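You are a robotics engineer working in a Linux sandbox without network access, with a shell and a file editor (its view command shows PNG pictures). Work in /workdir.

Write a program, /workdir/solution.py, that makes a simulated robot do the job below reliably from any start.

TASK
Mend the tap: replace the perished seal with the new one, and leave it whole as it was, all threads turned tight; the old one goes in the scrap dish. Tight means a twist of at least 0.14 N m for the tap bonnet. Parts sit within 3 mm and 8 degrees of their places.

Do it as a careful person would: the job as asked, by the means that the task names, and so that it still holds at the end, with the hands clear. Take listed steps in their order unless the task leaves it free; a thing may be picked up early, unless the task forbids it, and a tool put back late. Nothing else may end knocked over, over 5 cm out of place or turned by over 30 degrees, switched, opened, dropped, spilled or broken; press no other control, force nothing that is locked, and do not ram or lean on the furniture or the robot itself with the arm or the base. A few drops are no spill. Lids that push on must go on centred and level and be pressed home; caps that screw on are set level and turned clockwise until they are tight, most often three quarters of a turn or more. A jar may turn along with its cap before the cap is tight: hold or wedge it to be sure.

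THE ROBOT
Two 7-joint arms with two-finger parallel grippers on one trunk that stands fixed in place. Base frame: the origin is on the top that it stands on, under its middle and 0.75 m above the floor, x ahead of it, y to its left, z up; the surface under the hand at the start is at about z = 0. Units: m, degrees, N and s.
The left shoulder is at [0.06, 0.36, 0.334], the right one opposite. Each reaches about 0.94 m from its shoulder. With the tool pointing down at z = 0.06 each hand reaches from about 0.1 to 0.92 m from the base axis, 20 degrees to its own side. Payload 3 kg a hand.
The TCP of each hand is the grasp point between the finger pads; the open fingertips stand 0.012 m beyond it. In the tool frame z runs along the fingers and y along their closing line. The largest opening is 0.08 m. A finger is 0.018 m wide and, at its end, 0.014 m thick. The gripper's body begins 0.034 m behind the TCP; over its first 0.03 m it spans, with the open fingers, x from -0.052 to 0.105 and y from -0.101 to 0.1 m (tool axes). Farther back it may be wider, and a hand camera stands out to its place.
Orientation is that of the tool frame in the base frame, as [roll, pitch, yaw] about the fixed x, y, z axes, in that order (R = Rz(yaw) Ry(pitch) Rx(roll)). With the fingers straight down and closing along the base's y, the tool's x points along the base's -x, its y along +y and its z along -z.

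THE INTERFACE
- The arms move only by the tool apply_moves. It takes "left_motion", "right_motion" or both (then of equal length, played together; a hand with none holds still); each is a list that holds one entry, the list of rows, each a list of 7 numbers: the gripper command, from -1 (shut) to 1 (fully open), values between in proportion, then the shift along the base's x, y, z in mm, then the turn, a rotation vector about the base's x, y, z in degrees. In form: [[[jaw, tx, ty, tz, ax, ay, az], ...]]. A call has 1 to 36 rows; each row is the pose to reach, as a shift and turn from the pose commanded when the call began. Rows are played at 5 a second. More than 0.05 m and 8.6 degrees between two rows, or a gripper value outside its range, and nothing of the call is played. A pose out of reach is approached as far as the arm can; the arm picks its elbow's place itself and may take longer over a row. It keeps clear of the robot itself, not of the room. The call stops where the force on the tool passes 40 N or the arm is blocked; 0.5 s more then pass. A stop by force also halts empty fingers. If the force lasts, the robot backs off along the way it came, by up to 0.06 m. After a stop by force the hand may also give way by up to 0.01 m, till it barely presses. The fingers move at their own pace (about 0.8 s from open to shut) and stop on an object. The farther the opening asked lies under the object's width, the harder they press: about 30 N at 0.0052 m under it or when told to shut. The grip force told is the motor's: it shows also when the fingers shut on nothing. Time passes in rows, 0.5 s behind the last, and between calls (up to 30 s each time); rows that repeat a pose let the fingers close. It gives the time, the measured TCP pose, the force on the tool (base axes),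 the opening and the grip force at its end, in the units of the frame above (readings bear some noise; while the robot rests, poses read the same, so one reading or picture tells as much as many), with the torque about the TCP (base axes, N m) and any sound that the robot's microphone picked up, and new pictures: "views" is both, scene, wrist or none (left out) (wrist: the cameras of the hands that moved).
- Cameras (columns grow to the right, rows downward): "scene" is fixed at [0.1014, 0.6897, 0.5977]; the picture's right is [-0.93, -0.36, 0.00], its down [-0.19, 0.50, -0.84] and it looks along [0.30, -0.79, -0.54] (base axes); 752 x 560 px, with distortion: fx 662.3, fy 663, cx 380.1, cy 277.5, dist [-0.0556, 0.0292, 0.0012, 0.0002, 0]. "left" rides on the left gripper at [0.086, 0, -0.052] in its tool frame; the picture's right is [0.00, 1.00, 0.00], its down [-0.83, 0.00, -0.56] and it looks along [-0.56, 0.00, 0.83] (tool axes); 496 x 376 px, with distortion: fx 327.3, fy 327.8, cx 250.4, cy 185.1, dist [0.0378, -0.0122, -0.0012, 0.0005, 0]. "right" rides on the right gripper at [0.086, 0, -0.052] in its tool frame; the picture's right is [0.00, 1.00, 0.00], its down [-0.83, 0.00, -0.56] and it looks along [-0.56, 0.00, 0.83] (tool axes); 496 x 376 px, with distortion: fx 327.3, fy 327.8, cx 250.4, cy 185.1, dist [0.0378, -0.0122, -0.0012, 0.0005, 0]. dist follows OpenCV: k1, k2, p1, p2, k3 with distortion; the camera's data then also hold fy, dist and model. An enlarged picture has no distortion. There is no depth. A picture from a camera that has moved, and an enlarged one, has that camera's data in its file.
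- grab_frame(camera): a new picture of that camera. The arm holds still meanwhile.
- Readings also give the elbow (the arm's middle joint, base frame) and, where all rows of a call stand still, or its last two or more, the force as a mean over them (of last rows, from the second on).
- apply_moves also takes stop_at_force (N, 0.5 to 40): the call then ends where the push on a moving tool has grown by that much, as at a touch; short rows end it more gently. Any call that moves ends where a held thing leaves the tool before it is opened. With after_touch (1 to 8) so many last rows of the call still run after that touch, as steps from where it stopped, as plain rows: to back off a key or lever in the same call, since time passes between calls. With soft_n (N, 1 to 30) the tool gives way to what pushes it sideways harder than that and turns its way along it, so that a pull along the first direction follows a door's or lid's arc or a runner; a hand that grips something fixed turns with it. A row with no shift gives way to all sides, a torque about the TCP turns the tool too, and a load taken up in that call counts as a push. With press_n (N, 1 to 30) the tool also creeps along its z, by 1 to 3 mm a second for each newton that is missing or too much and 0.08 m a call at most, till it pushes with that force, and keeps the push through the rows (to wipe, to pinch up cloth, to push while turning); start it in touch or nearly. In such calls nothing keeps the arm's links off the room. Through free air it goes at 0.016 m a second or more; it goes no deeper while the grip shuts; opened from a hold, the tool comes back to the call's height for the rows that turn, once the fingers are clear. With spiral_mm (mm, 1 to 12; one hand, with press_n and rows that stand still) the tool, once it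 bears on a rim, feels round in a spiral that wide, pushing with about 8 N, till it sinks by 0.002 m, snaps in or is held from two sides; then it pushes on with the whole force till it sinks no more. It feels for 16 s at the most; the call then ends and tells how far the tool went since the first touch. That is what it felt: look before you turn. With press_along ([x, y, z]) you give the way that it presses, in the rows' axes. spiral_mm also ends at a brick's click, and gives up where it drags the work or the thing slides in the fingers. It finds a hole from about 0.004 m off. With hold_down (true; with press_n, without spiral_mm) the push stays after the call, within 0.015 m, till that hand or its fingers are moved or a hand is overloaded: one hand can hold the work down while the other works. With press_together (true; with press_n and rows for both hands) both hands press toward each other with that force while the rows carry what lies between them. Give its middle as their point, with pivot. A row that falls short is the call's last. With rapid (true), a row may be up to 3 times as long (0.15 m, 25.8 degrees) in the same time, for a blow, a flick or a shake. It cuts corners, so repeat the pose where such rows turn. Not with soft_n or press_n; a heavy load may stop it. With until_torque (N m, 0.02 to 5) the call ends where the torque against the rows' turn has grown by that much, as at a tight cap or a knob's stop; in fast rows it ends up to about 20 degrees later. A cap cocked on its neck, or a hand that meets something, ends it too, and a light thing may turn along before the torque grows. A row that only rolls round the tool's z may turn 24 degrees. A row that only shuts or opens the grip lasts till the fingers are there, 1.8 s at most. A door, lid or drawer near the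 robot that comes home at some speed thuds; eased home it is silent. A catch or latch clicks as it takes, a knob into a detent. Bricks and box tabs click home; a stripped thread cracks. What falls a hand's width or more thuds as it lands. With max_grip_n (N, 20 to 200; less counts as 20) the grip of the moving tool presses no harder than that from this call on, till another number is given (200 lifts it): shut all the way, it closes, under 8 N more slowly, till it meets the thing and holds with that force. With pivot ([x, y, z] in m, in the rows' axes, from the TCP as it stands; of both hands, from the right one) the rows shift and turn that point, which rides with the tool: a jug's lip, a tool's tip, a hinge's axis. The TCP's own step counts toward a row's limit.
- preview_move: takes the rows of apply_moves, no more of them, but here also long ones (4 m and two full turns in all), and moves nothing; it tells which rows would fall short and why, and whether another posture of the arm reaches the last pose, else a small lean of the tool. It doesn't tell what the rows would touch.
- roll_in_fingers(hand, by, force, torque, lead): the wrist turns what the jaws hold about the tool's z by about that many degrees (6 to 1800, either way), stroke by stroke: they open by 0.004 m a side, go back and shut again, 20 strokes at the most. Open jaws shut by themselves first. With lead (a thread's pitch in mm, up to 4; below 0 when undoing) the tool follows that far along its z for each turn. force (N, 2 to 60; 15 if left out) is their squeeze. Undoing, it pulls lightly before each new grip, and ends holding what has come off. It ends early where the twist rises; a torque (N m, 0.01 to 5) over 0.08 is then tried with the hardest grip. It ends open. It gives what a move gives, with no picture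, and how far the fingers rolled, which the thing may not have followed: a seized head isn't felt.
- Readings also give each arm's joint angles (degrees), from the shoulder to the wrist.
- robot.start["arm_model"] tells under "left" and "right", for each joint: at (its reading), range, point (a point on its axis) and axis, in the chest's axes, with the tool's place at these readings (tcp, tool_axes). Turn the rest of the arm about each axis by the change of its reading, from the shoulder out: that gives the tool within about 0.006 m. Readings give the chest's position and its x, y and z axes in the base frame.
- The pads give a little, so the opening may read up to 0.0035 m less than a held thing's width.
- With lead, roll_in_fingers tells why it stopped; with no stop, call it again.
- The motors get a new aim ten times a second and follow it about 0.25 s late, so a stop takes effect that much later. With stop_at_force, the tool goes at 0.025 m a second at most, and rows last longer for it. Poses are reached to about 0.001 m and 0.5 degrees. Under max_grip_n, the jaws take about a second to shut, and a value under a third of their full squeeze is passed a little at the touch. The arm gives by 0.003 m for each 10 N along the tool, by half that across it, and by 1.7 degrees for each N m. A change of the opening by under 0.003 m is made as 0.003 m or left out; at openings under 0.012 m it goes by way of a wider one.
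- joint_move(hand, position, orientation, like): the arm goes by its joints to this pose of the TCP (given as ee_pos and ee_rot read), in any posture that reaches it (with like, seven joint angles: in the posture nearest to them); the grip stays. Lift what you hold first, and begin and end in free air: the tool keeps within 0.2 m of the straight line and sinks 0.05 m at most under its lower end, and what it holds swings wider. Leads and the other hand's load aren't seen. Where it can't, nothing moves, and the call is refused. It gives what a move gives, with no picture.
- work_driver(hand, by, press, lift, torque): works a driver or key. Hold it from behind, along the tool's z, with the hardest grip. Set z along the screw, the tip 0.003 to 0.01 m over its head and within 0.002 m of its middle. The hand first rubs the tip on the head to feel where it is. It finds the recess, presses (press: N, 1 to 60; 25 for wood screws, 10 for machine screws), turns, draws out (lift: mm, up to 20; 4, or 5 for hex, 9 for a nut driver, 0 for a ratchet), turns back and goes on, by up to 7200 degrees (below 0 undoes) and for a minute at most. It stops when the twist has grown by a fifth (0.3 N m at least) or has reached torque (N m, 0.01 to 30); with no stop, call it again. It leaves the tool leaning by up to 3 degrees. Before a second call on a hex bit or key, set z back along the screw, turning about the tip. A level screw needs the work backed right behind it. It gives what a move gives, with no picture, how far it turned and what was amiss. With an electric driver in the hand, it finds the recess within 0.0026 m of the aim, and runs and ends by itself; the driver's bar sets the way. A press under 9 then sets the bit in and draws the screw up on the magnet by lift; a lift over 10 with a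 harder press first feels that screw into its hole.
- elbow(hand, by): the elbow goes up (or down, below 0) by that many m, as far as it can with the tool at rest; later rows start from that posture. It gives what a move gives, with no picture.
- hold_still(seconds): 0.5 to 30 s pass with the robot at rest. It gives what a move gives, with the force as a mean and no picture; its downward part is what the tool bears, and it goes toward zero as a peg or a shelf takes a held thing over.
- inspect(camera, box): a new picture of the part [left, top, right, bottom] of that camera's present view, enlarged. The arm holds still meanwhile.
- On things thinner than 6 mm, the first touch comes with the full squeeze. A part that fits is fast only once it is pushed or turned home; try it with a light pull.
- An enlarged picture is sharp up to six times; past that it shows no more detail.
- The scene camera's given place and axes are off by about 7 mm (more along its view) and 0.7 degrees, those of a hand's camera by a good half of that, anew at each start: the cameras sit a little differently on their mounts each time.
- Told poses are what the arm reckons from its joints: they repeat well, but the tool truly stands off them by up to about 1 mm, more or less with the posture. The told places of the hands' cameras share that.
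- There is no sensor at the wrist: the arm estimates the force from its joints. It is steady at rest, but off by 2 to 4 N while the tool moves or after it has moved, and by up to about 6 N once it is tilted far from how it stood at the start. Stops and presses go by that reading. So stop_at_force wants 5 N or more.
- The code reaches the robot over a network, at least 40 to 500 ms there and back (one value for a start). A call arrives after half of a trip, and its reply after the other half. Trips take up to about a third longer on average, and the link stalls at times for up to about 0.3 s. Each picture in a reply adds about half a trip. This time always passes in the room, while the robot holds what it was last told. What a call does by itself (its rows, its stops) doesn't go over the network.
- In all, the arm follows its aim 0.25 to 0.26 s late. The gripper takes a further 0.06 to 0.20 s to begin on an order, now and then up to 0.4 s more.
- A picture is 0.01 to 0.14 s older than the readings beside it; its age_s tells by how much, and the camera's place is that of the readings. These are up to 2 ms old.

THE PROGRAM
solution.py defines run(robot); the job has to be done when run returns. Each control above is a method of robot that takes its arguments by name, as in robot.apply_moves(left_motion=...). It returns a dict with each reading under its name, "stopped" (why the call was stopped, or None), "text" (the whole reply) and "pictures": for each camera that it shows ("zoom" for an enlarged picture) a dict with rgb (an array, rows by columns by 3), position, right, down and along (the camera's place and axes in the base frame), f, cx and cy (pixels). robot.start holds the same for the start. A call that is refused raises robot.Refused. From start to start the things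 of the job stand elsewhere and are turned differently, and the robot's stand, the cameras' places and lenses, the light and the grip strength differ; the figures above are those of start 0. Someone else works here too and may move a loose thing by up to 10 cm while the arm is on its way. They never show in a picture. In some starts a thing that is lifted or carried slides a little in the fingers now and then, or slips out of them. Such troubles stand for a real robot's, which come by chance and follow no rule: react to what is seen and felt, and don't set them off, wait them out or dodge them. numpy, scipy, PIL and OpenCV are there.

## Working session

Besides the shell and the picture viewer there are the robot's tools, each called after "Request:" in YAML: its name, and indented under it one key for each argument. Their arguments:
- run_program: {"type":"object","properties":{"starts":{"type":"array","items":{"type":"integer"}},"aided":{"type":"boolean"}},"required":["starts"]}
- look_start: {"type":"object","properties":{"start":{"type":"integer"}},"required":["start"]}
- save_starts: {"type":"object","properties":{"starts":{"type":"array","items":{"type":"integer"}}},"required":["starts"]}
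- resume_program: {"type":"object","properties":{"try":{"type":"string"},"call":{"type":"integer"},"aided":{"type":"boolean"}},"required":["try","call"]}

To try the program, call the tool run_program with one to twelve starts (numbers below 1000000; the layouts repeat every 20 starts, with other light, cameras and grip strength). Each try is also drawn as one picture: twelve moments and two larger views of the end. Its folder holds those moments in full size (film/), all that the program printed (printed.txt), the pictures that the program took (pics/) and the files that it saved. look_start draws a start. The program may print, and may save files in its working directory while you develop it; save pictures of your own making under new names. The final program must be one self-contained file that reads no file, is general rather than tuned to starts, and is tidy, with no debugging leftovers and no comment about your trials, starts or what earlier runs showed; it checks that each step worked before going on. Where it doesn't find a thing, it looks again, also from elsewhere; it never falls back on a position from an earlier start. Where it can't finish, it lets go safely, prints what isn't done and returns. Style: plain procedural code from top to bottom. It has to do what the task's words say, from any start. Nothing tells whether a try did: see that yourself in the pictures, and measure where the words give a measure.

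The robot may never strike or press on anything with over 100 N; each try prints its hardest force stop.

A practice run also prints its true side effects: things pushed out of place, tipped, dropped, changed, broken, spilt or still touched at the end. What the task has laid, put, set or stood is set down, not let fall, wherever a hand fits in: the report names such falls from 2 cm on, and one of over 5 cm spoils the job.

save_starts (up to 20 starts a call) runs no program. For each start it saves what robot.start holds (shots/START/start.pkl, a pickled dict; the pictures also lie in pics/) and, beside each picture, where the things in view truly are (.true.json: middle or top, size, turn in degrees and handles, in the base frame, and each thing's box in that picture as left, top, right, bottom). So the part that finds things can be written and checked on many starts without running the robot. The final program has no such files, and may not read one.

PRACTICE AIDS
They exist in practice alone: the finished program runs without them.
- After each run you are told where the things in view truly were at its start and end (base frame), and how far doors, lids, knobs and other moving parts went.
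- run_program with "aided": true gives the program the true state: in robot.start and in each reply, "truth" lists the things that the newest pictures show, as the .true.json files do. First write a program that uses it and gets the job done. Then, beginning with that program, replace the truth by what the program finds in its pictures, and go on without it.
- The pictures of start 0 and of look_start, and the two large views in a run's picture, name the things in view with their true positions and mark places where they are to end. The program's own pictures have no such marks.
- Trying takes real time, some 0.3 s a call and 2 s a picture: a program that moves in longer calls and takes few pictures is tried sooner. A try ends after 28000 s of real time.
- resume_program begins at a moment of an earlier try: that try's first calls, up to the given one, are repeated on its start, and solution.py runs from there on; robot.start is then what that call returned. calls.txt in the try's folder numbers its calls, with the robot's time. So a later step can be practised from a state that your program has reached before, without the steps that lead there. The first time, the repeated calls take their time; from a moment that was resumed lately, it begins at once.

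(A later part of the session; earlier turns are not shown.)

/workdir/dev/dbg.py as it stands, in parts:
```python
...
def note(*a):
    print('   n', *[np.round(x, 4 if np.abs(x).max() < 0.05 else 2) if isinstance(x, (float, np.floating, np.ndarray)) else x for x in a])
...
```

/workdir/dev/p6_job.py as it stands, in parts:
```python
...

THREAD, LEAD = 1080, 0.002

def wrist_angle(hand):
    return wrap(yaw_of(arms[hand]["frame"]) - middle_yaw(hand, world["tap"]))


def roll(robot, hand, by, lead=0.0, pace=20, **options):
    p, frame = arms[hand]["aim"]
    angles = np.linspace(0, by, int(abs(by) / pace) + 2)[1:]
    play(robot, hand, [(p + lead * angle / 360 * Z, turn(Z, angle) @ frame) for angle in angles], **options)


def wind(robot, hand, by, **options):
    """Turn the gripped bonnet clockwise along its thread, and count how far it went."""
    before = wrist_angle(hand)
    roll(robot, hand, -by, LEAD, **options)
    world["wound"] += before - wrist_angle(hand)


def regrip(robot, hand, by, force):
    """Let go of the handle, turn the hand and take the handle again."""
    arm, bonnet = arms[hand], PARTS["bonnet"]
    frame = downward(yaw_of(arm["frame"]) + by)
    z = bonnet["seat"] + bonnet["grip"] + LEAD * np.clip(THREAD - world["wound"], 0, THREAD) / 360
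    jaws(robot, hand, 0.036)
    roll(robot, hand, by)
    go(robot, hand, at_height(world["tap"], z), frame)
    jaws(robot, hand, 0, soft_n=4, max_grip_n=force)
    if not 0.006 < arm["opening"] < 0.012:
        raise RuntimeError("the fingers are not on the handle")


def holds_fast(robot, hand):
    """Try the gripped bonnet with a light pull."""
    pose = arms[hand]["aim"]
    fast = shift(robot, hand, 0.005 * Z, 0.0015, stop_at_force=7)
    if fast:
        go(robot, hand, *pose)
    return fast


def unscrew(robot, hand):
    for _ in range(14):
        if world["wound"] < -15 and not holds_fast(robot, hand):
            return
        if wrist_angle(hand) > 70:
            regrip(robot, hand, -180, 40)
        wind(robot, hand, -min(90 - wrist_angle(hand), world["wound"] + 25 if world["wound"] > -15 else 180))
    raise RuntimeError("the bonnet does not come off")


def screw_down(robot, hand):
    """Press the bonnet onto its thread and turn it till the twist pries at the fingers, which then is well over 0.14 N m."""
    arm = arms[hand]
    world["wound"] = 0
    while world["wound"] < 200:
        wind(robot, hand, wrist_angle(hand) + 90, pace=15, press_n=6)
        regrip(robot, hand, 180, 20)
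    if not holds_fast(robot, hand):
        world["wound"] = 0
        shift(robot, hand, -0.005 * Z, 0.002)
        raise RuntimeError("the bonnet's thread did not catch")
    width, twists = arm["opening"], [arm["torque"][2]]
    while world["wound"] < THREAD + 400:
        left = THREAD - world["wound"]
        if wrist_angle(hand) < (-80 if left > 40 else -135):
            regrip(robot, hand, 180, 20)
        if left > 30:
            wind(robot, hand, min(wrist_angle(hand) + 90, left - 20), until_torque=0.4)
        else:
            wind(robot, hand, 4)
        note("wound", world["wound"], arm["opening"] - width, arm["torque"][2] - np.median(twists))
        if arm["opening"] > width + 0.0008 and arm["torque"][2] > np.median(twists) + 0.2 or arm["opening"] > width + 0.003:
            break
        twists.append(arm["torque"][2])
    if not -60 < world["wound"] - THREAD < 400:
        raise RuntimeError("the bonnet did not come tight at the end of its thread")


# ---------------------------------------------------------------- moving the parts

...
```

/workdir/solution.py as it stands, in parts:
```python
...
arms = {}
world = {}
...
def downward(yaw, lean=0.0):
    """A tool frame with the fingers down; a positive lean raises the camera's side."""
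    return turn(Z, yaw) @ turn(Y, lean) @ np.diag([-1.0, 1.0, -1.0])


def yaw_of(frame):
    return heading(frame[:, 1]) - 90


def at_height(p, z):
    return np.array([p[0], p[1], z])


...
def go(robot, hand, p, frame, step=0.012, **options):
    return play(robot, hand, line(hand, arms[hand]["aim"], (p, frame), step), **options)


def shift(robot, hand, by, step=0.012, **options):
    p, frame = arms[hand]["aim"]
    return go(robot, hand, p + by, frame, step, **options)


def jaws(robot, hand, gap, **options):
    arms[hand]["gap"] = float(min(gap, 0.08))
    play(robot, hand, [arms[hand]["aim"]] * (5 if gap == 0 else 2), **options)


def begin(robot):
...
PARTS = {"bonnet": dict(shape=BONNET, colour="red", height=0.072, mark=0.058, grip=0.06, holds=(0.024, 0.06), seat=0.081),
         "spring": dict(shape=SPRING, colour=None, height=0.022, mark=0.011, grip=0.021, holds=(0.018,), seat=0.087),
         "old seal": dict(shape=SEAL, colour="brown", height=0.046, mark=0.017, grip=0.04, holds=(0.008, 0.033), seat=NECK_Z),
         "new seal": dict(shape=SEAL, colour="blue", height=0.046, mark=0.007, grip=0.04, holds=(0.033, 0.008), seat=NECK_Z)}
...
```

Request:
run_program:
  starts: [1,5,6,7,8,9,10,11,12,13,14,15]
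  aided: true

```text
start 1: the program ran to its end; ended at 360 s after 173 calls; force stops 0; side effects: none; picture: runs/017_start1/film.png
truly, at the start (base frame, m): tap stand middle [0.317, 0.051, 0.049], turned -86.0 degrees; new seal middle [0.255, -0.139, 0.028], turned 76.0 degrees; tap bonnet middle [0.309, 0.05, 0.117], turned -86.0 degrees; tap scrap top [0.261, 0.265, 0.009], turned -88.0 degrees; tap leaflet middle [0.571, 0.03, 0.133], turned -93.0 degrees; scrap dish middle [0.261, 0.265, 0.016], turned -88.0 degrees; tap kit tray middle [0.311, 0.097, 0.007], turned -88.0 degrees
truly, at the end (base frame, m): tap stand middle [0.316, 0.052, 0.049], turned -86.0 degrees; new seal middle [0.308, 0.051, 0.098], turned 74.0 degrees; tap bonnet middle [0.308, 0.051, 0.117], turned -86.0 degrees; perished seal middle [0.261, 0.266, 0.032], turned -71.0 degrees; tap scrap top [0.261, 0.266, 0.009], turned -88.0 degrees
The tap is mended.
real s 652 cpu 20

start 5: the program ran to its end; ended at 357 s after 170 calls; force stops 1, the hardest at 40 N; side effects: none; picture: runs/017_start5/film.png
truly, at the start (base frame, m): tap stand middle [0.333, -0.021, 0.049], turned -105.0 degrees; new seal middle [0.188, -0.037, 0.023], turned -108.0 degrees; tap bonnet middle [0.325, -0.019, 0.117], turned -105.0 degrees; tap scrap top [0.263, 0.14, 0.009], turned -86.0 degrees; tap leaflet middle [0.577, 0.058, 0.133], turned -91.0 degrees
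truly, at the end (base frame, m): tap stand middle [0.332, -0.02, 0.049], turned -105.0 degrees; new seal middle [0.326, -0.019, 0.098], turned -108.0 degrees; tap spring middle [0.325, -0.019, 0.098], turned -120.0 degrees; tap bonnet middle [0.325, -0.019, 0.117], turned -107.0 degrees; perished seal middle [0.263, 0.139, 0.032], turned -105.0 degrees; tap scrap top [0.263, 0.14, 0.009], turned -86.0 degrees
The tap is mended.
real s 618 cpu 16

start 6: the program ran to its end; ended at 355 s after 169 calls; force stops 0; side effects: none; picture: runs/017_start6/film.png
truly, at the start (base frame, m): tap stand middle [0.394, 0.096, 0.049], turned -77.0 degrees; new seal middle [0.293, -0.109, 0.028], turned -154.0 degrees; tap bonnet middle [0.386, 0.095, 0.117], turned -77.0 degrees; tap scrap top [0.32, 0.255, 0.009], turned -91.0 degrees; tap leaflet middle [0.619, 0.017, 0.133], turned -90.0 degrees; scrap dish middle [0.32, 0.255, 0.016], turned -91.0 degrees
truly, at the end (base frame, m): tap stand middle [0.394, 0.095, 0.049], turned -77.0 degrees; new seal middle [0.387, 0.094, 0.098], turned -154.0 degrees; tap bonnet middle [0.386, 0.094, 0.117], turned -77.0 degrees; perished seal middle [0.317, 0.257, 0.032], turned -107.0 degrees; tap scrap top [0.32, 0.255, 0.009], turned -91.0 degrees
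The tap is mended.
real s 631 cpu 16

start 7: the program ran to its end; ended at 424 s after 191 calls; force stops 0; side effects: none; picture: runs/017_start7/film.png
truly, at the start (base frame, m): tap stand middle [0.28, -0.03, 0.049], turned -99.0 degrees; new seal middle [0.207, -0.131, 0.028], turned 32.0 degrees; tap bonnet middle [0.273, -0.028, 0.117], turned -99.0 degrees; tap scrap top [0.254, 0.147, 0.009], turned -96.0 degrees; tap leaflet middle [0.559, -0.076, 0.133], turned -89.0 degrees; scrap dish middle [0.254, 0.147, 0.016], turned -96.0 degrees
truly, at the end (base frame, m): tap stand middle [0.28, -0.029, 0.049], turned -99.0 degrees; new seal middle [0.273, -0.028, 0.098], turned 31.0 degrees; tap spring middle [0.273, -0.028, 0.098], turned -69.0 degrees; tap bonnet middle [0.272, -0.028, 0.117], turned -103.0 degrees; perished seal middle [0.253, 0.147, 0.032], turned -70.0 degrees; tap scrap top [0.254, 0.147, 0.009], turned -96.0 degrees
Trouble: the spring is not where it was
The tap is mended.
real s 723 cpu 30

start 8: the program ran to its end; ended at 400 s after 169 calls; force stops 0; side effects: none; picture: runs/017_start8/film.png
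truly, at the start (base frame, m): tap stand middle [0.308, -0.007, 0.049], turned -106.0 degrees; new seal middle [0.231, -0.213, 0.028], turned -160.0 degrees; tap bonnet middle [0.301, -0.005, 0.117], turned -106.0 degrees; tap scrap top [0.294, 0.14, 0.009], turned -92.0 degrees; tap leaflet middle [0.61, -0.038, 0.133], turned -84.0 degrees; tap kit tray middle [0.333, -0.032, 0.007], turned -92.0 degrees
truly, at the end (base frame, m): tap stand middle [0.308, -0.007, 0.049], turned -106.0 degrees; tap spring middle [0.3, -0.005, 0.098], turned -151.0 degrees; tap bonnet middle [0.301, -0.005, 0.117], turned -108.0 degrees; perished seal middle [0.292, 0.14, 0.032], turned -44.0 degrees; tap scrap top [0.294, 0.14, 0.009], turned -92.0 degrees
The tap is mended.
real s 699 cpu 15

start 9: the program ran to its end; ended at 392 s after 192 calls; force stops 0; side effects: none; picture: runs/017_start9/film.png
truly, at the start (base frame, m): tap stand middle [0.375, -0.043, 0.049], turned -90.0 degrees; new seal middle [0.27, -0.087, 0.028], turned 172.0 degrees; tap bonnet middle [0.367, -0.043, 0.117], turned -90.0 degrees; tap scrap top [0.272, 0.107, 0.009], turned -84.0 degrees; tap leaflet middle [0.614, 0.015, 0.133], turned -87.0 degrees; scrap dish middle [0.272, 0.107, 0.016], turned -84.0 degrees
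truly, at the end (base frame, m): tap stand middle [0.375, -0.043, 0.049], turned -90.0 degrees; new seal middle [0.368, -0.043, 0.098], turned 169.0 degrees; tap spring middle [0.369, -0.044, 0.098], turned -59.0 degrees; tap bonnet middle [0.368, -0.043, 0.117], turned -92.0 degrees; perished seal middle [0.273, 0.108, 0.032], turned -80.0 degrees; tap scrap top [0.272, 0.107, 0.009], turned -84.0 degrees
Trouble: the fingers did not close on the spring
The tap is mended.
real s 715 cpu 26

start 10: the program ran to its end; ended at 403 s after 169 calls; force stops 0; side effects: none; picture: runs/017_start10/film.png
truly, at the start (base frame, m): tap stand middle [0.373, -0.009, 0.049], turned -85.0 degrees; new seal middle [0.339, -0.244, 0.028], turned 11.0 degrees; tap bonnet middle [0.366, -0.009, 0.117], turned -85.0 degrees; tap scrap top [0.298, 0.161, 0.009], turned -89.0 degrees; tap leaflet middle [0.621, 0.088, 0.133], turned -87.0 degrees; scrap dish middle [0.298, 0.161, 0.016], turned -89.0 degrees; tap kit tray middle [0.345, -0.009, 0.007], turned -89.0 degrees
truly, at the end (base frame, m): tap stand middle [0.373, -0.008, 0.049], turned -85.0 degrees; tap spring middle [0.366, -0.01, 0.098], turned -99.0 degrees; tap bonnet middle [0.365, -0.009, 0.117], turned -85.0 degrees; perished seal middle [0.294, 0.164, 0.032], turned -85.0 degrees; tap scrap top [0.298, 0.161, 0.009], turned -89.0 degrees
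The tap is mended.
real s 679 cpu 16

start 11: the program ran to its end; ended at 386 s after 185 calls; force stops 0; side effects: none; picture: runs/017_start11/film.png
truly, at the start (base frame, m): tap stand middle [0.321, 0.088, 0.049], turned -103.0 degrees; new seal middle [0.193, -0.154, 0.028], turned -178.0 degrees; tap bonnet middle [0.313, 0.09, 0.117], turned -103.0 degrees; tap scrap top [0.257, 0.25, 0.009], turned -91.0 degrees; tap leaflet middle [0.551, 0.014, 0.133], turned -86.0 degrees; scrap dish middle [0.257, 0.25, 0.016], turned -91.0 degrees; tap kit tray middle [0.298, 0.079, 0.007], turned -91.0 degrees
truly, at the end (base frame, m): tap stand middle [0.32, 0.088, 0.049], turned -103.0 degrees; new seal middle [0.313, 0.09, 0.098], turned -178.0 degrees; tap spring middle [0.313, 0.09, 0.098], turned -90.0 degrees; tap bonnet middle [0.313, 0.09, 0.117], turned -105.0 degrees; perished seal middle [0.26, 0.252, 0.032], turned -43.0 degrees; tap scrap top [0.257, 0.251, 0.009], turned -91.0 degrees
Trouble: the spring is not where it was
The tap is mended.
real s 682 cpu 19

start 12: the program ran to its end; ended at 391 s after 168 calls; force stops 0; side effects: none; picture: runs/017_start12/film.png
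truly, at the start (base frame, m): tap stand middle [0.322, 0.09, 0.049], turned -82.0 degrees; new seal middle [0.218, 0.072, 0.028], turned -75.0 degrees; tap bonnet middle [0.314, 0.089, 0.117], turned -82.0 degrees; tap scrap top [0.234, 0.253, 0.009], turned -85.0 degrees; tap leaflet middle [0.564, 0.022, 0.133], turned -91.0 degrees; scrap dish middle [0.234, 0.253, 0.016], turned -85.0 degrees; tap kit tray middle [0.295, 0.088, 0.007], turned -85.0 degrees
truly, at the end (base frame, m): tap stand middle [0.321, 0.09, 0.049], turned -82.0 degrees; new seal middle [0.314, 0.089, 0.098], turned -75.0 degrees; tap bonnet middle [0.314, 0.089, 0.117], turned -82.0 degrees; perished seal middle [0.235, 0.254, 0.032], turned -20.0 degrees; tap scrap top [0.234, 0.253, 0.009], turned -85.0 degrees
The tap is mended.
real s 672 cpu 15

start 13: the program ran to its end; ended at 392 s after 171 calls; force stops 0; side effects: none; picture: runs/017_start13/film.png
truly, at the start (base frame, m): tap stand middle [0.226, 0.008, 0.049], turned -82.0 degrees; new seal middle [0.147, -0.056, 0.028], turned 56.0 degrees; tap bonnet middle [0.218, 0.007, 0.117], turned -82.0 degrees; tap leaflet middle [0.507, 0.05, 0.133], turned -88.0 degrees; tap kit tray middle [0.23, 0.023, 0.007], turned -81.0 degrees
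truly, at the end (base frame, m): tap stand middle [0.225, 0.007, 0.049], turned -82.0 degrees; new seal middle [0.217, 0.006, 0.098], turned 56.0 degrees; tap bonnet middle [0.218, 0.006, 0.117], turned -82.0 degrees; perished seal middle [0.161, 0.165, 0.032], turned 68.0 degrees; tap scrap top [0.158, 0.184, 0.009], turned -81.0 degrees
The tap is mended.
real s 682 cpu 17

start 14: the program ran to its end; ended at 394 s after 172 calls; force stops 1, the hardest at 40 N; side effects: none; picture: runs/017_start14/film.png
truly, at the start (base frame, m): tap stand middle [0.314, 0.023, 0.049], turned -103.0 degrees; new seal middle [0.203, 0.022, 0.023], turned -122.0 degrees; tap bonnet middle [0.306, 0.024, 0.117], turned -103.0 degrees; tap scrap top [0.293, 0.23, 0.009], turned -90.0 degrees; tap leaflet middle [0.607, 0.149, 0.133], turned -97.0 degrees; tap kit tray middle [0.338, 0.06, 0.007], turned -90.0 degrees; scrap dish middle [0.293, 0.23, 0.016], turned -90.0 degrees
truly, at the end (base frame, m): tap stand middle [0.313, 0.022, 0.049], turned -106.0 degrees; tap spring middle [0.306, 0.024, 0.098], turned -151.0 degrees; tap bonnet middle [0.306, 0.024, 0.117], turned -108.0 degrees; perished seal middle [0.29, 0.23, 0.032], turned -107.0 degrees; tap scrap top [0.293, 0.23, 0.009], turned -90.0 degrees
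The tap is mended.
real s 663 cpu 16

start 15: the program ran to its end; ended at 362 s after 169 calls; force stops 0; side effects: none; picture: runs/017_start15/film.png
truly, at the start (base frame, m): tap stand middle [0.323, 0.045, 0.049], turned -98.0 degrees; new seal middle [0.255, -0.077, 0.028], turned 142.0 degrees; tap bonnet middle [0.316, 0.046, 0.117], turned -98.0 degrees; tap scrap top [0.238, 0.196, 0.009], turned -83.0 degrees; tap leaflet middle [0.578, 0.028, 0.133], turned -89.0 degrees; tap kit tray middle [0.303, 0.032, 0.007], turned -83.0 degrees
truly, at the end (base frame, m): tap stand middle [0.323, 0.045, 0.049], turned -99.0 degrees; new seal middle [0.316, 0.046, 0.098], turned 140.0 degrees; tap bonnet middle [0.316, 0.046, 0.117], turned -102.0 degrees; perished seal middle [0.236, 0.196, 0.032], turned -85.0 degrees; tap scrap top [0.238, 0.196, 0.009], turned -83.0 degrees
The tap is mended.
real s 608 cpu 16
```

```bash
cd /workdir; for s in 5 14; do grep -B3 -A1 "passed its l" runs/017_start$s/trace.txt | cut -c1-200; done; for s in 7 9 11; do echo == $s; grep -B5 -A32 "Trouble" runs/017_start$s/trace.txt | grep -v "inspect\|grab_frame" | cut -c1-150 | head -24; done; for r in runs/017*; do echo $r $(grep -E "n (insert|spiral|hold)" $r/trace.txt | sed -E 's/^   n //; s/ +/ /g' | tr '\n' '|') $(grep "n wound" $r/trace.txt | tail -1); done
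```

```text
#73 148s bring/pick/travel r [0.3245, -0.0184, 0.1603] [179.9, -0.1, -179.8] F [0.8, -0.7, 0.3] Tz 0.17 o 0.0239 0.1 j [22, -2, 31, 150, 2, 31, 50] 
#74 151s bring/pick/go r [0.325, -0.0184, 0.1157] [179.9, -0.1, -179.8] F [1.1, -0.6, 0.1] Tz 0.2 o 0.0239 0.1 j [22, 7, 29, 150, -7, 24, 57] 
#75 152s bring/pick/jaws r [0.3249, -0.0185, 0.1159] [179.9, -0.2, -179.8] F [0.9, -0.3, -0.2] Tz 0.14 o 0.0057 36.2 j [22, 6, 29, 150, -7, 24, 57] STOP
   ! ['stopped in row 1 (right hand): the force on the tool passed its limit at 40 N (the readings are from after the stop); the commanded pose is now the measured one']
#76 154s bring/pick/shift/go r [0.3249, -0.0183, 0.176] [179.8, -0.1, -179.8] F [1.3, -0.2, -0.5] Tz 0.01 o 0.0057 36.2 j [22, -4, 31, 150, 4, 34, 49] 
#74 168s bring/pick/travel r [0.3058, 0.0253, 0.1599] [179.8, -0.3, -179.9] F [1.7, 0.5, 0.8] Tz 0.15 o 0.0243 0.0 j [7, 3, 50, 146, -4, 32, 60] 
#75 171s bring/pick/go r [0.3062, 0.025, 0.1148] [179.8, -0.3, -179.9] F [1.2, 0.0, 0.6] Tz -0.09 o 0.0243 0.0 j [9, 13, 45, 145, -20, 27, 72] 
#76 172s bring/pick/jaws r [0.3063, 0.0244, 0.1153] [179.8, -0.3, -179.9] F [0.6, -0.2, 1.2] Tz -0.12 o 0.0057 39.2 j [9, 13, 46, 145, -20, 27, 71] STOP
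   ! ['stopped in row 1 (right hand): the force on the tool passed its limit at 40 N (the readings are from after the stop); the commanded pose is now the measured one']
#77 175s bring/pick/shift/go r [0.3061, 0.0242, 0.1753] [179.8, -0.3, -179.9] F [0.9, 0.1, -0.3] Tz -0.19 o 0.0057 39.2 j [4, 0, 53, 145, 1, 35, 56] 
== 7
   n plan right ('straight', 0) 0.91 0.38 tap
#100 231s bring/look_at/travel/park l [0.4197, 0.4706, 0.4201] [-179.9, -0.1, -180.0] F [1.5, 0.4, -0.9] Tz -0.06 o 0.0598 0.2 j [-44, -36, 21, 137, 1
#101 237s bring/look_at/travel r [0.3438, 0.1241, 0.0856] [-180.0, 0.4, -150.3] F [-2.5, -2.2, 0.1] Tz -0.11 o 0.0598 0.1 j [31, 29, 28, 124, -25, 32,
   n spring 0.24
Trouble: the spring is not where it was
#103 241s bring/let_go/release/jaws r [0.344, 0.1239, 0.0858] [-180.0, 0.4, -150.3] F [-2.3, -2.3, 0.2] Tz -0.12 o 0.0598 0.1 j [31, 29, 28, 124, -25,
#104 242s bring/let_go/release/shift/go r [0.343, 0.1242, 0.1318] [-180.0, 0.4, -150.3] F [-0.3, -1.9, -0.5] Tz -0.26 o 0.0598 0.0 j [28, 23, 31, 125,
#105 248s bring/seek/survey r [0.4503, -0.1999, 0.5296] [180.0, -30.0, 179.8] F [-1.9, 0.2, -0.6] Tz -0.12 o 0.0798 0.0 j [0, -4, 16, 92, 11, 121, 19]
#106 251s bring/seek/survey l [0.45, 0.2, 0.5304] [-179.9, -30.1, -180.0] F [0.2, -0.6, 2.1] Tz 0.02 o 0.0798 0.1 j [-39, -7, 52, 92, 13, 122, 16] 
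   n plate 0.73
   n dish 0.71
   n spring 0.24
   n spring 0.24
   n spring 0.24
   n spring 0.24
   n spring 0.69
   n plan left ('straight', 0) 1.39 0.26 tap
#120 270s bring/look_at/travel/park r [0.4203, -0.4701, 0.42] [-180.0, 0.0, -179.9] F [0.1, -0.9, 0.9] Tz 0.04 o 0.0798 0.0 j [-13, -33, -3, 138, -2, 
#121 276s bring/look_at/travel l [0.3334, 0.0687, 0.0858] [179.9, 0.0, 90.1] F [-1.1, 1.0, 1.6] Tz -0.03 o 0.0598 0.0 j [-15, 14, 54, 154, -35, 21, -1
   n spring 0.73
   n plan left ('straight', 0) 0.69 0.26 tap
#123 279s bring/pick/travel l [0.3348, 0.0705, 0.0708] [179.9, 0.0, 89.7] F [-1.4, 1.5, 2.2] Tz 0.02 o 0.0296 0.1 j [-10, 18, 48, 153, -42, 20, -14] 
#124 282s bring/pick/go l [0.3347, 0.0703, 0.026] [179.9, 0.0, 89.6] F [0.9, -0.2, 2.3] Tz 0.11 o 0.0296 0.0 j [2, 26, 33, 149, -57, 16, -2] 
== 9
   n spring 0.82
   n plan left ('straight', 0) 0.52 0.17 tap
#102 215s bring/pick/travel l [0.3683, 0.1127, 0.0709] [180.0, 0.0, 135.3] F [0.6, 1.3, -0.3] Tz 0.11 o 0.0297 0.1 j [-13, 15, 44, 154, -37, 18, 21] 
#103 218s bring/pick/go l [0.3683, 0.1129, 0.0258] [180.0, 0.1, 135.3] F [0.9, 0.2, -0.5] Tz 0.22 o 0.0297 0.2 j [-1, 24, 28, 150, -53, 14, 33] 
#104 220s bring/pick/jaws l [0.3682, 0.1128, 0.0259] [180.0, 0.1, 134.8] F [0.6, 0.2, -0.8] Tz 0.21 o 0.0 24.4 j [-1, 24, 28, 150, -53, 14, 33] 
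Trouble: the fingers did not close on the spring
#105 222s bring/let_go/release/jaws l [0.3682, 0.1129, 0.0259] [180.0, 0.1, 134.8] F [0.6, 0.2, -0.8] Tz 0.21 o 0.016 0.0 j [-1, 24, 28, 150, -53, 14,
#106 223s bring/let_go/release/shift/go l [0.3672, 0.1133, 0.0706] [180.0, 0.1, 134.8] F [0.4, 1.2, -0.2] Tz -0.14 o 0.016 0.0 j [-12, 15, 43, 154, -3
#107 228s bring/seek/survey l [0.4497, 0.2004, 0.5306] [180.0, -30.0, -180.0] F [0.0, -1.1, -0.7] Tz -0.16 o 0.0795 0.0 j [-36, -6, 50, 92, 13, 122, 1
#108 231s bring/seek/survey r [0.4496, -0.1995, 0.5299] [-179.7, -30.0, 179.8] F [-0.3, 1.2, -0.9] Tz 0.1 o 0.0798 0.0 j [17, -4, 0, 92, 10, 120, 20] 
   n plate 0.71
   n dish 0.72
   n spring 0.27
   n spring 0.24
   n spring 0.24
   n spring 0.25
   n spring 0.72
   n plan left ('straight', 0) 1.04 0.17 tap
#122 247s bring/look_at/travel/park r [0.4193, -0.4704, 0.4202] [179.9, 0.1, -179.8] F [1.2, 2.0, -0.7] Tz 0.01 o 0.0798 0.1 j [5, -35, -18, 138, -10,
#123 251s bring/look_at/travel l [0.3651, 0.05, 0.0863] [180.0, 0.1, 104.8] F [1.2, 1.6, -0.2] Tz -0.08 o 0.0595 0.1 j [-12, 20, 51, 147, -39, 25, -2]
   n spring 0.64
   n plan left ('straight', 0) 0.97 0.17 tap
#125 254s bring/pick/travel l [0.3632, 0.0491, 0.0712] [180.0, 0.1, 104.8] F [1.2, 1.2, -1.2] Tz -0.06 o 0.0295 0.2 j [-8, 22, 47, 146, -43, 24, 1] 
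#126 258s bring/pick/go l [0.364, 0.0499, 0.0256] [-180.0, 0.1, 104.9] F [0.7, 1.5, 1.5] Tz 0.04 o 0.0295 0.1 j [1, 29, 35, 143, -54, 20, 10] 
== 11
   n seated 0.65 0.0 0.5 0.0
   n plan left ('straight', 0) 0.33 0.93 tap
#99 208s bring/look_at/travel l [0.3082, -0.0675, 0.0859] [-179.6, 0.1, 30.1] F [-0.6, 0.6, 0.4] Tz -0.16 o 0.0598 0.0 j [13, 26, 43, 136, -36, 30, -6
   n spring 0.24
Trouble: the spring is not where it was
#101 209s bring/let_go/release/jaws l [0.3082, -0.0673, 0.086] [-179.7, 0.1, 30.2] F [-0.6, 0.5, 0.4] Tz -0.16 o 0.0598 0.0 j [13, 26, 43, 136, -36, 3
#102 211s bring/let_go/release/shift/go l [0.3085, -0.0675, 0.1306] [-179.8, 0.0, 30.1] F [-0.2, -0.5, -1.3] Tz -0.31 o 0.0598 0.0 j [6, 19, 51, 137, 
#103 218s bring/seek/survey l [0.4498, 0.1999, 0.5302] [-179.9, -30.2, 179.9] F [-0.8, -2.1, 1.8] Tz -0.37 o 0.0798 0.0 j [-28, -5, 42, 92, 12, 121, 1
#104 221s bring/seek/survey r [0.4497, -0.2006, 0.5303] [-180.0, -29.7, 180.0] F [-0.4, 0.0, -1.2] Tz -0.06 o 0.0798 0.1 j [-13, -5, 29, 92, 11, 121, 
   n plate 0.7
   n dish 0.69
   n spring 0.73
   n plan left ('straight', 0) 0.36 0.93 tap
#110 227s bring/look_at/travel/park r [0.4198, -0.47, 0.4202] [-180.0, 0.1, -179.8] F [-0.6, 0.0, -0.1] Tz -0.08 o 0.0798 0.0 j [-25, -34, 6, 138, 4, 
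#111 233s bring/look_at/travel l [0.2324, -0.1017, 0.0857] [179.9, -0.1, 75.1] F [-0.4, 0.2, 1.0] Tz 0.02 o 0.0598 0.1 j [15, 29, 50, 136, -44, 33, -4
   n spring 0.85
   n plan left ('straight', 0) 0.24 0.93 tap
#113 235s bring/pick/travel l [0.2317, -0.1029, 0.071] [179.9, -0.1, 75.2] F [-0.5, -1.4, 1.6] Tz -0.03 o 0.0299 0.0 j [17, 31, 47, 135, -47, 32, -2] 
#114 239s bring/pick/go l [0.2322, -0.1033, 0.0262] [179.9, -0.1, 75.1] F [-0.9, -0.5, 0.0] Tz 0.08 o 0.0299 0.0 j [22, 38, 41, 132, -55, 29, 3] 
#115 241s bring/pick/jaws l [0.2321, -0.1033, 0.0261] [179.9, -0.1, 75.1] F [-0.9, -0.4, 0.0] Tz 0.07 o 0.013 29.0 j [22, 38, 40, 132, -55, 29, 3] 
#116 243s bring/pick/shift/go l [0.2325, -0.1025, 0.0862] [179.9, -0.1, 75.2] F [-0.9, -0.7, -1.1] Tz -0.24 o 0.013 29.1 j [14, 30, 51, 135, -45, 33, 
#117 246s bring/put/travel l [0.3125, 0.0901, 0.1879] [179.9, 0.0, 75.0] F [-0.7, -0.9, 1.2] Tz -0.11 o 0.013 29.1 j [-75, 32, 116, 158, -42, 45, -28]
   n tap 0.5 [-0.25 -0.03]
#119 249s bring/put/insert/go l [0.3131, 0.0899, 0.1492] [179.8, 0.1, 75.0] F [-0.4, -1.2, -0.7] Tz 0.01 o 0.013 28.9 j [-68, 24, 107, 159, -42, 35, -
runs/017_start1 insert 0 0 [ 0.06 -0.29 0.2 ]|insert 0 0 [ 0.33 0.39 -0.3 ]|hold 0.52 [ 0.34 0.11 -0.36]|insert 0 0 [ 0.42 -0.04 6.66]|hold 0.51 [-0.11 0.02 0.06]|insert 1.5 0 [ 0.25 -0.74 0.41]| n wound 1087.3 0.0016 0.38
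runs/017_start10 insert 0 0 [-0.27 -0.44 0.3 ]|insert 0 0 [ 0.39 -0.64 -1. ]|hold 0.52 [-0.21 0.09 -0.85]|insert 0 0 [0.15 0.45 0.35]| n wound 1087.4 0.0018 0.38
runs/017_start11 insert 0 0 [ 0.12 0.18 -0.1 ]|insert 0 0 [-0.06 -0.37 -0.9 ]|hold 0.48 [ 1.04 0.24 -0.91]|insert 0 0 [0.23 0.74 6.21]|hold 0.47 [-0.4 -0.04 0.33]|insert 1.5 0 [0.53 1.17 0.58]| n wound 1087.4 0.0018 0.27
runs/017_start12 insert 0 0 [-0.16 0.12 0.3 ]|insert 0 0 [ 0.46 0.59 -0.8 ]|hold 0.49 [ 0.32 -0.07 -0.45]|insert 0 0 [0.26 0.24 0.25]| n wound 1087.3 0.0018 0.46
runs/017_start13 insert 0 0 [-0.1 -0.46 0.5 ]|insert 0 0 [-0.1 -0.31 -1. ]|hold 0.47 [-0.21 0.06 -1.16]|insert 0 0 [-0.18 0.36 0.56]| n wound 1091.7 0.0031 0.25
runs/017_start14 insert 0 0 [-0.17 0.79 -0.3 ]|insert 0 0 [ 0.15 0.13 -0.5 ]|hold 0.51 [ 0.12 0.03 -0.8 ]|insert 0 0 [ 0.09 -0.21 0.8 ]| n wound 1091.1 0.0016 0.43
runs/017_start15 insert 0 0 [ 0.09 -0.33 0.7 ]|insert 0 0 [ 0.37 -0.44 -0.4 ]|hold 0.51 [ 0.68 -0.05 -0.06]|insert 0 0 [ 0.03 -0.45 0.66]| n wound 1087.7 0.0016 0.33
runs/017_start5 insert 0 0 [-0.15 -0.05 -0.3 ]|insert 0 0 [ 0.34 -0.55 -0.4 ]|hold 0.54 [-0.09 0.02 0.41]|insert 0 0 [-0.1 0.07 -0.11]| n wound 1087.2 0.0014 0.4
runs/017_start6 insert 0 0 [ 0.3 -0.01 0.2 ]|insert 0 0 [ 0.07 -0.27 -0.4 ]|hold 0.49 [-0.15 0.08 0.12]|insert 0 0 [-0.39 0.01 0.18]| n wound 1087.1 0.0013 0.44
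runs/017_start7 insert 0 0 [ 0.37 -0.25 0.5 ]|insert 0 0 [ 0.39 -0.78 -2.1 ]|hold 0.48 [-0.22 0.04 -0.56]|insert 0 0 [ 0.42 -0.82 0.36]| n wound 1086.9 0.0015 0.44
runs/017_start8 insert 0 0 [ 0.3 -0.44 0.1 ]|insert 0 0 [ 0.27 -0.1 -0.5 ]|hold 0.53 [ 0.18 0.22 -0.33]|insert 0 0 [0.17 0.27 0.53]| n wound 1087.6 0.0018 0.32
runs/017_start9 insert 0 0 [ 0.2 -0.17 0. ]|insert 0 0 [ 0.61 -0.24 -0.8 ]|hold 0.5 [ 0.2 0.34 -0.39]|insert 0 0 [-0.62 0.3 0.19]| n wound 1087.2 0.0012 0.3
```

```bash
cd /workdir/dev && python - <<'E'
s=open('p6_job.py').read()
a=s.index('def regrip'); b=s.index('def holds_fast')
s=s[:a]+'''def ungrip(robot, hand):
    """Let go of the handle. Returns the clockwise twist that the hand had on it."""
    before = arms[hand]["torque"][2]
    jaws(robot, hand, 0.036)
    return before - arms[hand]["torque"][2]


def regrip(robot, hand, by, force):
    """Turn the open hand and take the handle again."""
    arm, bonnet = arms[hand], PARTS["bonnet"]
    frame = downward(yaw_of(arm["frame"]) + by)
    z = bonnet["seat"] + bonnet["grip"] + LEAD * np.clip(THREAD - world["wound"], 0, THREAD) / 360
    roll(robot, hand, by)
    go(robot, hand, at_height(world["tap"], z), frame)
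    jaws(robot, hand, 0, soft_n=4, max_grip_n=force)
    if not 0.006 < arm["opening"] < 0.012:
        raise RuntimeError("the fingers are not on the handle")


'''+s[b:]
s=s.replace('''        if wrist_angle(hand) > 70:
            regrip(''','''        if wrist_angle(hand) > 70:
            ungrip(robot, hand)
            regrip(''')
a=s.index('def screw_down'); b=s.index('# ---------------------------------------------------------------- moving the parts')
s=s[:a]+'''def screw_down(robot, hand):
    """Press the bonnet onto its thread and turn it till it is tight, with a grip so light that it cannot overdo it."""
    world["wound"] = 0
    while world["wound"] < 200:
        wind(robot, hand, wrist_angle(hand) + 90, pace=15, press_n=6)
        ungrip(robot, hand)
        regrip(robot, hand, 180, 20)
    if not holds_fast(robot, hand):
        world["wound"] = 0
        shift(robot, hand, -0.005 * Z, 0.002)
        raise RuntimeError("the bonnet's thread did not catch")
    for _ in range(25):
        if world["wound"] < THREAD - 25:
            wind(robot, hand, min(wrist_angle(hand) + 90, THREAD - 15 - world["wound"]), until_torque=0.4)
        if world["wound"] >= THREAD - 25:
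            wind(robot, hand, max(THREAD - world["wound"], 0) + 6, pace=2)
        twist = ungrip(robot, hand)
        note("wound", world["wound"], twist)
        if twist > TIGHT and world["wound"] > THREAD:
            return
        if twist > 2 * TIGHT:
            break
        regrip(robot, hand, 180 * (wrist_angle(hand) < -80), 20)
    raise RuntimeError("the bonnet did not come tight at the end of its thread")


'''+s[b:]
s=s.replace("THREAD, LEAD = 1080, 0.002","# The thread's length in degrees, its lead, and a twist that is safely over the 0.14 N m asked for.\nTHREAD, LEAD, TIGHT = 1080, 0.002, 0.21")
open('p6_job.py','w').write(s)
E
cat > e11.py <<'E'

def run(robot):
    begin(robot)
    hand = "right"; arm = arms[hand]; arm["gap"] = 0.024; home = arm["aim"]
    out = {}
    for rep in range(6):
        for tag, pre, opts in (("40soft", 0, dict(max_grip_n=40, soft_n=4)), ("20soft", 0, dict(max_grip_n=20, soft_n=4)), ("20", 0, dict(max_grip_n=20)), ("200", 0, dict(max_grip_n=200)), ("pre", 0.006, dict(max_grip_n=40))):
            go(robot, hand, home[0] + home[1][:, 1] * (0, 0, 0.0007, -0.0007, 0.0015, -0.0015)[rep], home[1])
            n = len(robot.log)
            try:
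                if pre: jaws(robot, hand, pre, **opts)
                jaws(robot, hand, 0, **opts)
            except RuntimeError: pass
            out.setdefault(tag, []).append((int(any(e["reply"]["stopped"] for e in robot.log[n:])), round(arm["opening"] * 1e4), round(float(np.linalg.norm(arm["force"])))))
            jaws(robot, hand, 0.024)
    for k, v in out.items(): print(k, v)
E
cat p[1-4]_*.py e11.py dbg.py > ../solution.py
```

```text
(no output)
```

Request:
resume_program:
  try: "017_start14"
  call: 75

```text
start 14: the program ran to its end; ended at 348 s after 96 calls; force stops 1, the hardest at 40 N; side effects: none; picture: runs/018_start14/film.png
truly, at the start (base frame, m): tap stand middle [0.314, 0.023, 0.049], turned -103.0 degrees; new seal middle [0.203, 0.022, 0.023], turned -122.0 degrees; tap bonnet middle [0.306, 0.024, 0.117], turned -103.0 degrees; tap scrap top [0.293, 0.23, 0.009], turned -90.0 degrees; tap leaflet middle [0.607, 0.149, 0.133], turned -97.0 degrees; tap kit tray middle [0.338, 0.06, 0.007], turned -90.0 degrees; scrap dish middle [0.293, 0.23, 0.016], turned -90.0 degrees
truly, at the end (base frame, m): tap stand middle [0.314, 0.023, 0.049], turned -103.0 degrees; new seal middle [0.203, 0.022, 0.023], turned -122.0 degrees; tap spring middle [0.332, -0.14, 0.016], turned -148.0 degrees; tap bonnet middle [0.38, 0.173, 0.041], turned -75.0 degrees; perished seal middle [0.306, 0.024, 0.098], turned -105.0 degrees; tap scrap top [0.293, 0.23, 0.009], turned -90.0 degrees; tap kit tray middle [0.338, 0.06, 0.007], turned -90.0 degrees; scrap dish middle [0.293, 0.23, 0.016], turned -90.0 degrees; tap leaflet middle [0.607, 0.149, 0.133], turned -97.0 degrees
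40soft [(1, 57, 1), (0, 57, 2), (0, 57, 1), (0, 57, 3), (0, 57, 2), (0, 57, 2)]
20soft [(0, 61, 2), (0, 61, 2), (0, 61, 2), (0, 61, 2), (0, 61, 2), (0, 61, 2)]
20 [(0, 61, 2), (0, 61, 2), (0, 61, 3), (0, 61, 2), (0, 61, 2), (0, 61, 2)]
200 [(0, 57, 2), (0, 57, 1), (0, 57, 2), (0, 57, 2), (0, 57, 2), (0, 57, 2)]
pre [(0, 68, 2), (0, 68, 2), (0, 68, 2), (0, 68, 2), (0, 68, 2), (0, 68, 4)]
real s 266 cpu 1
```

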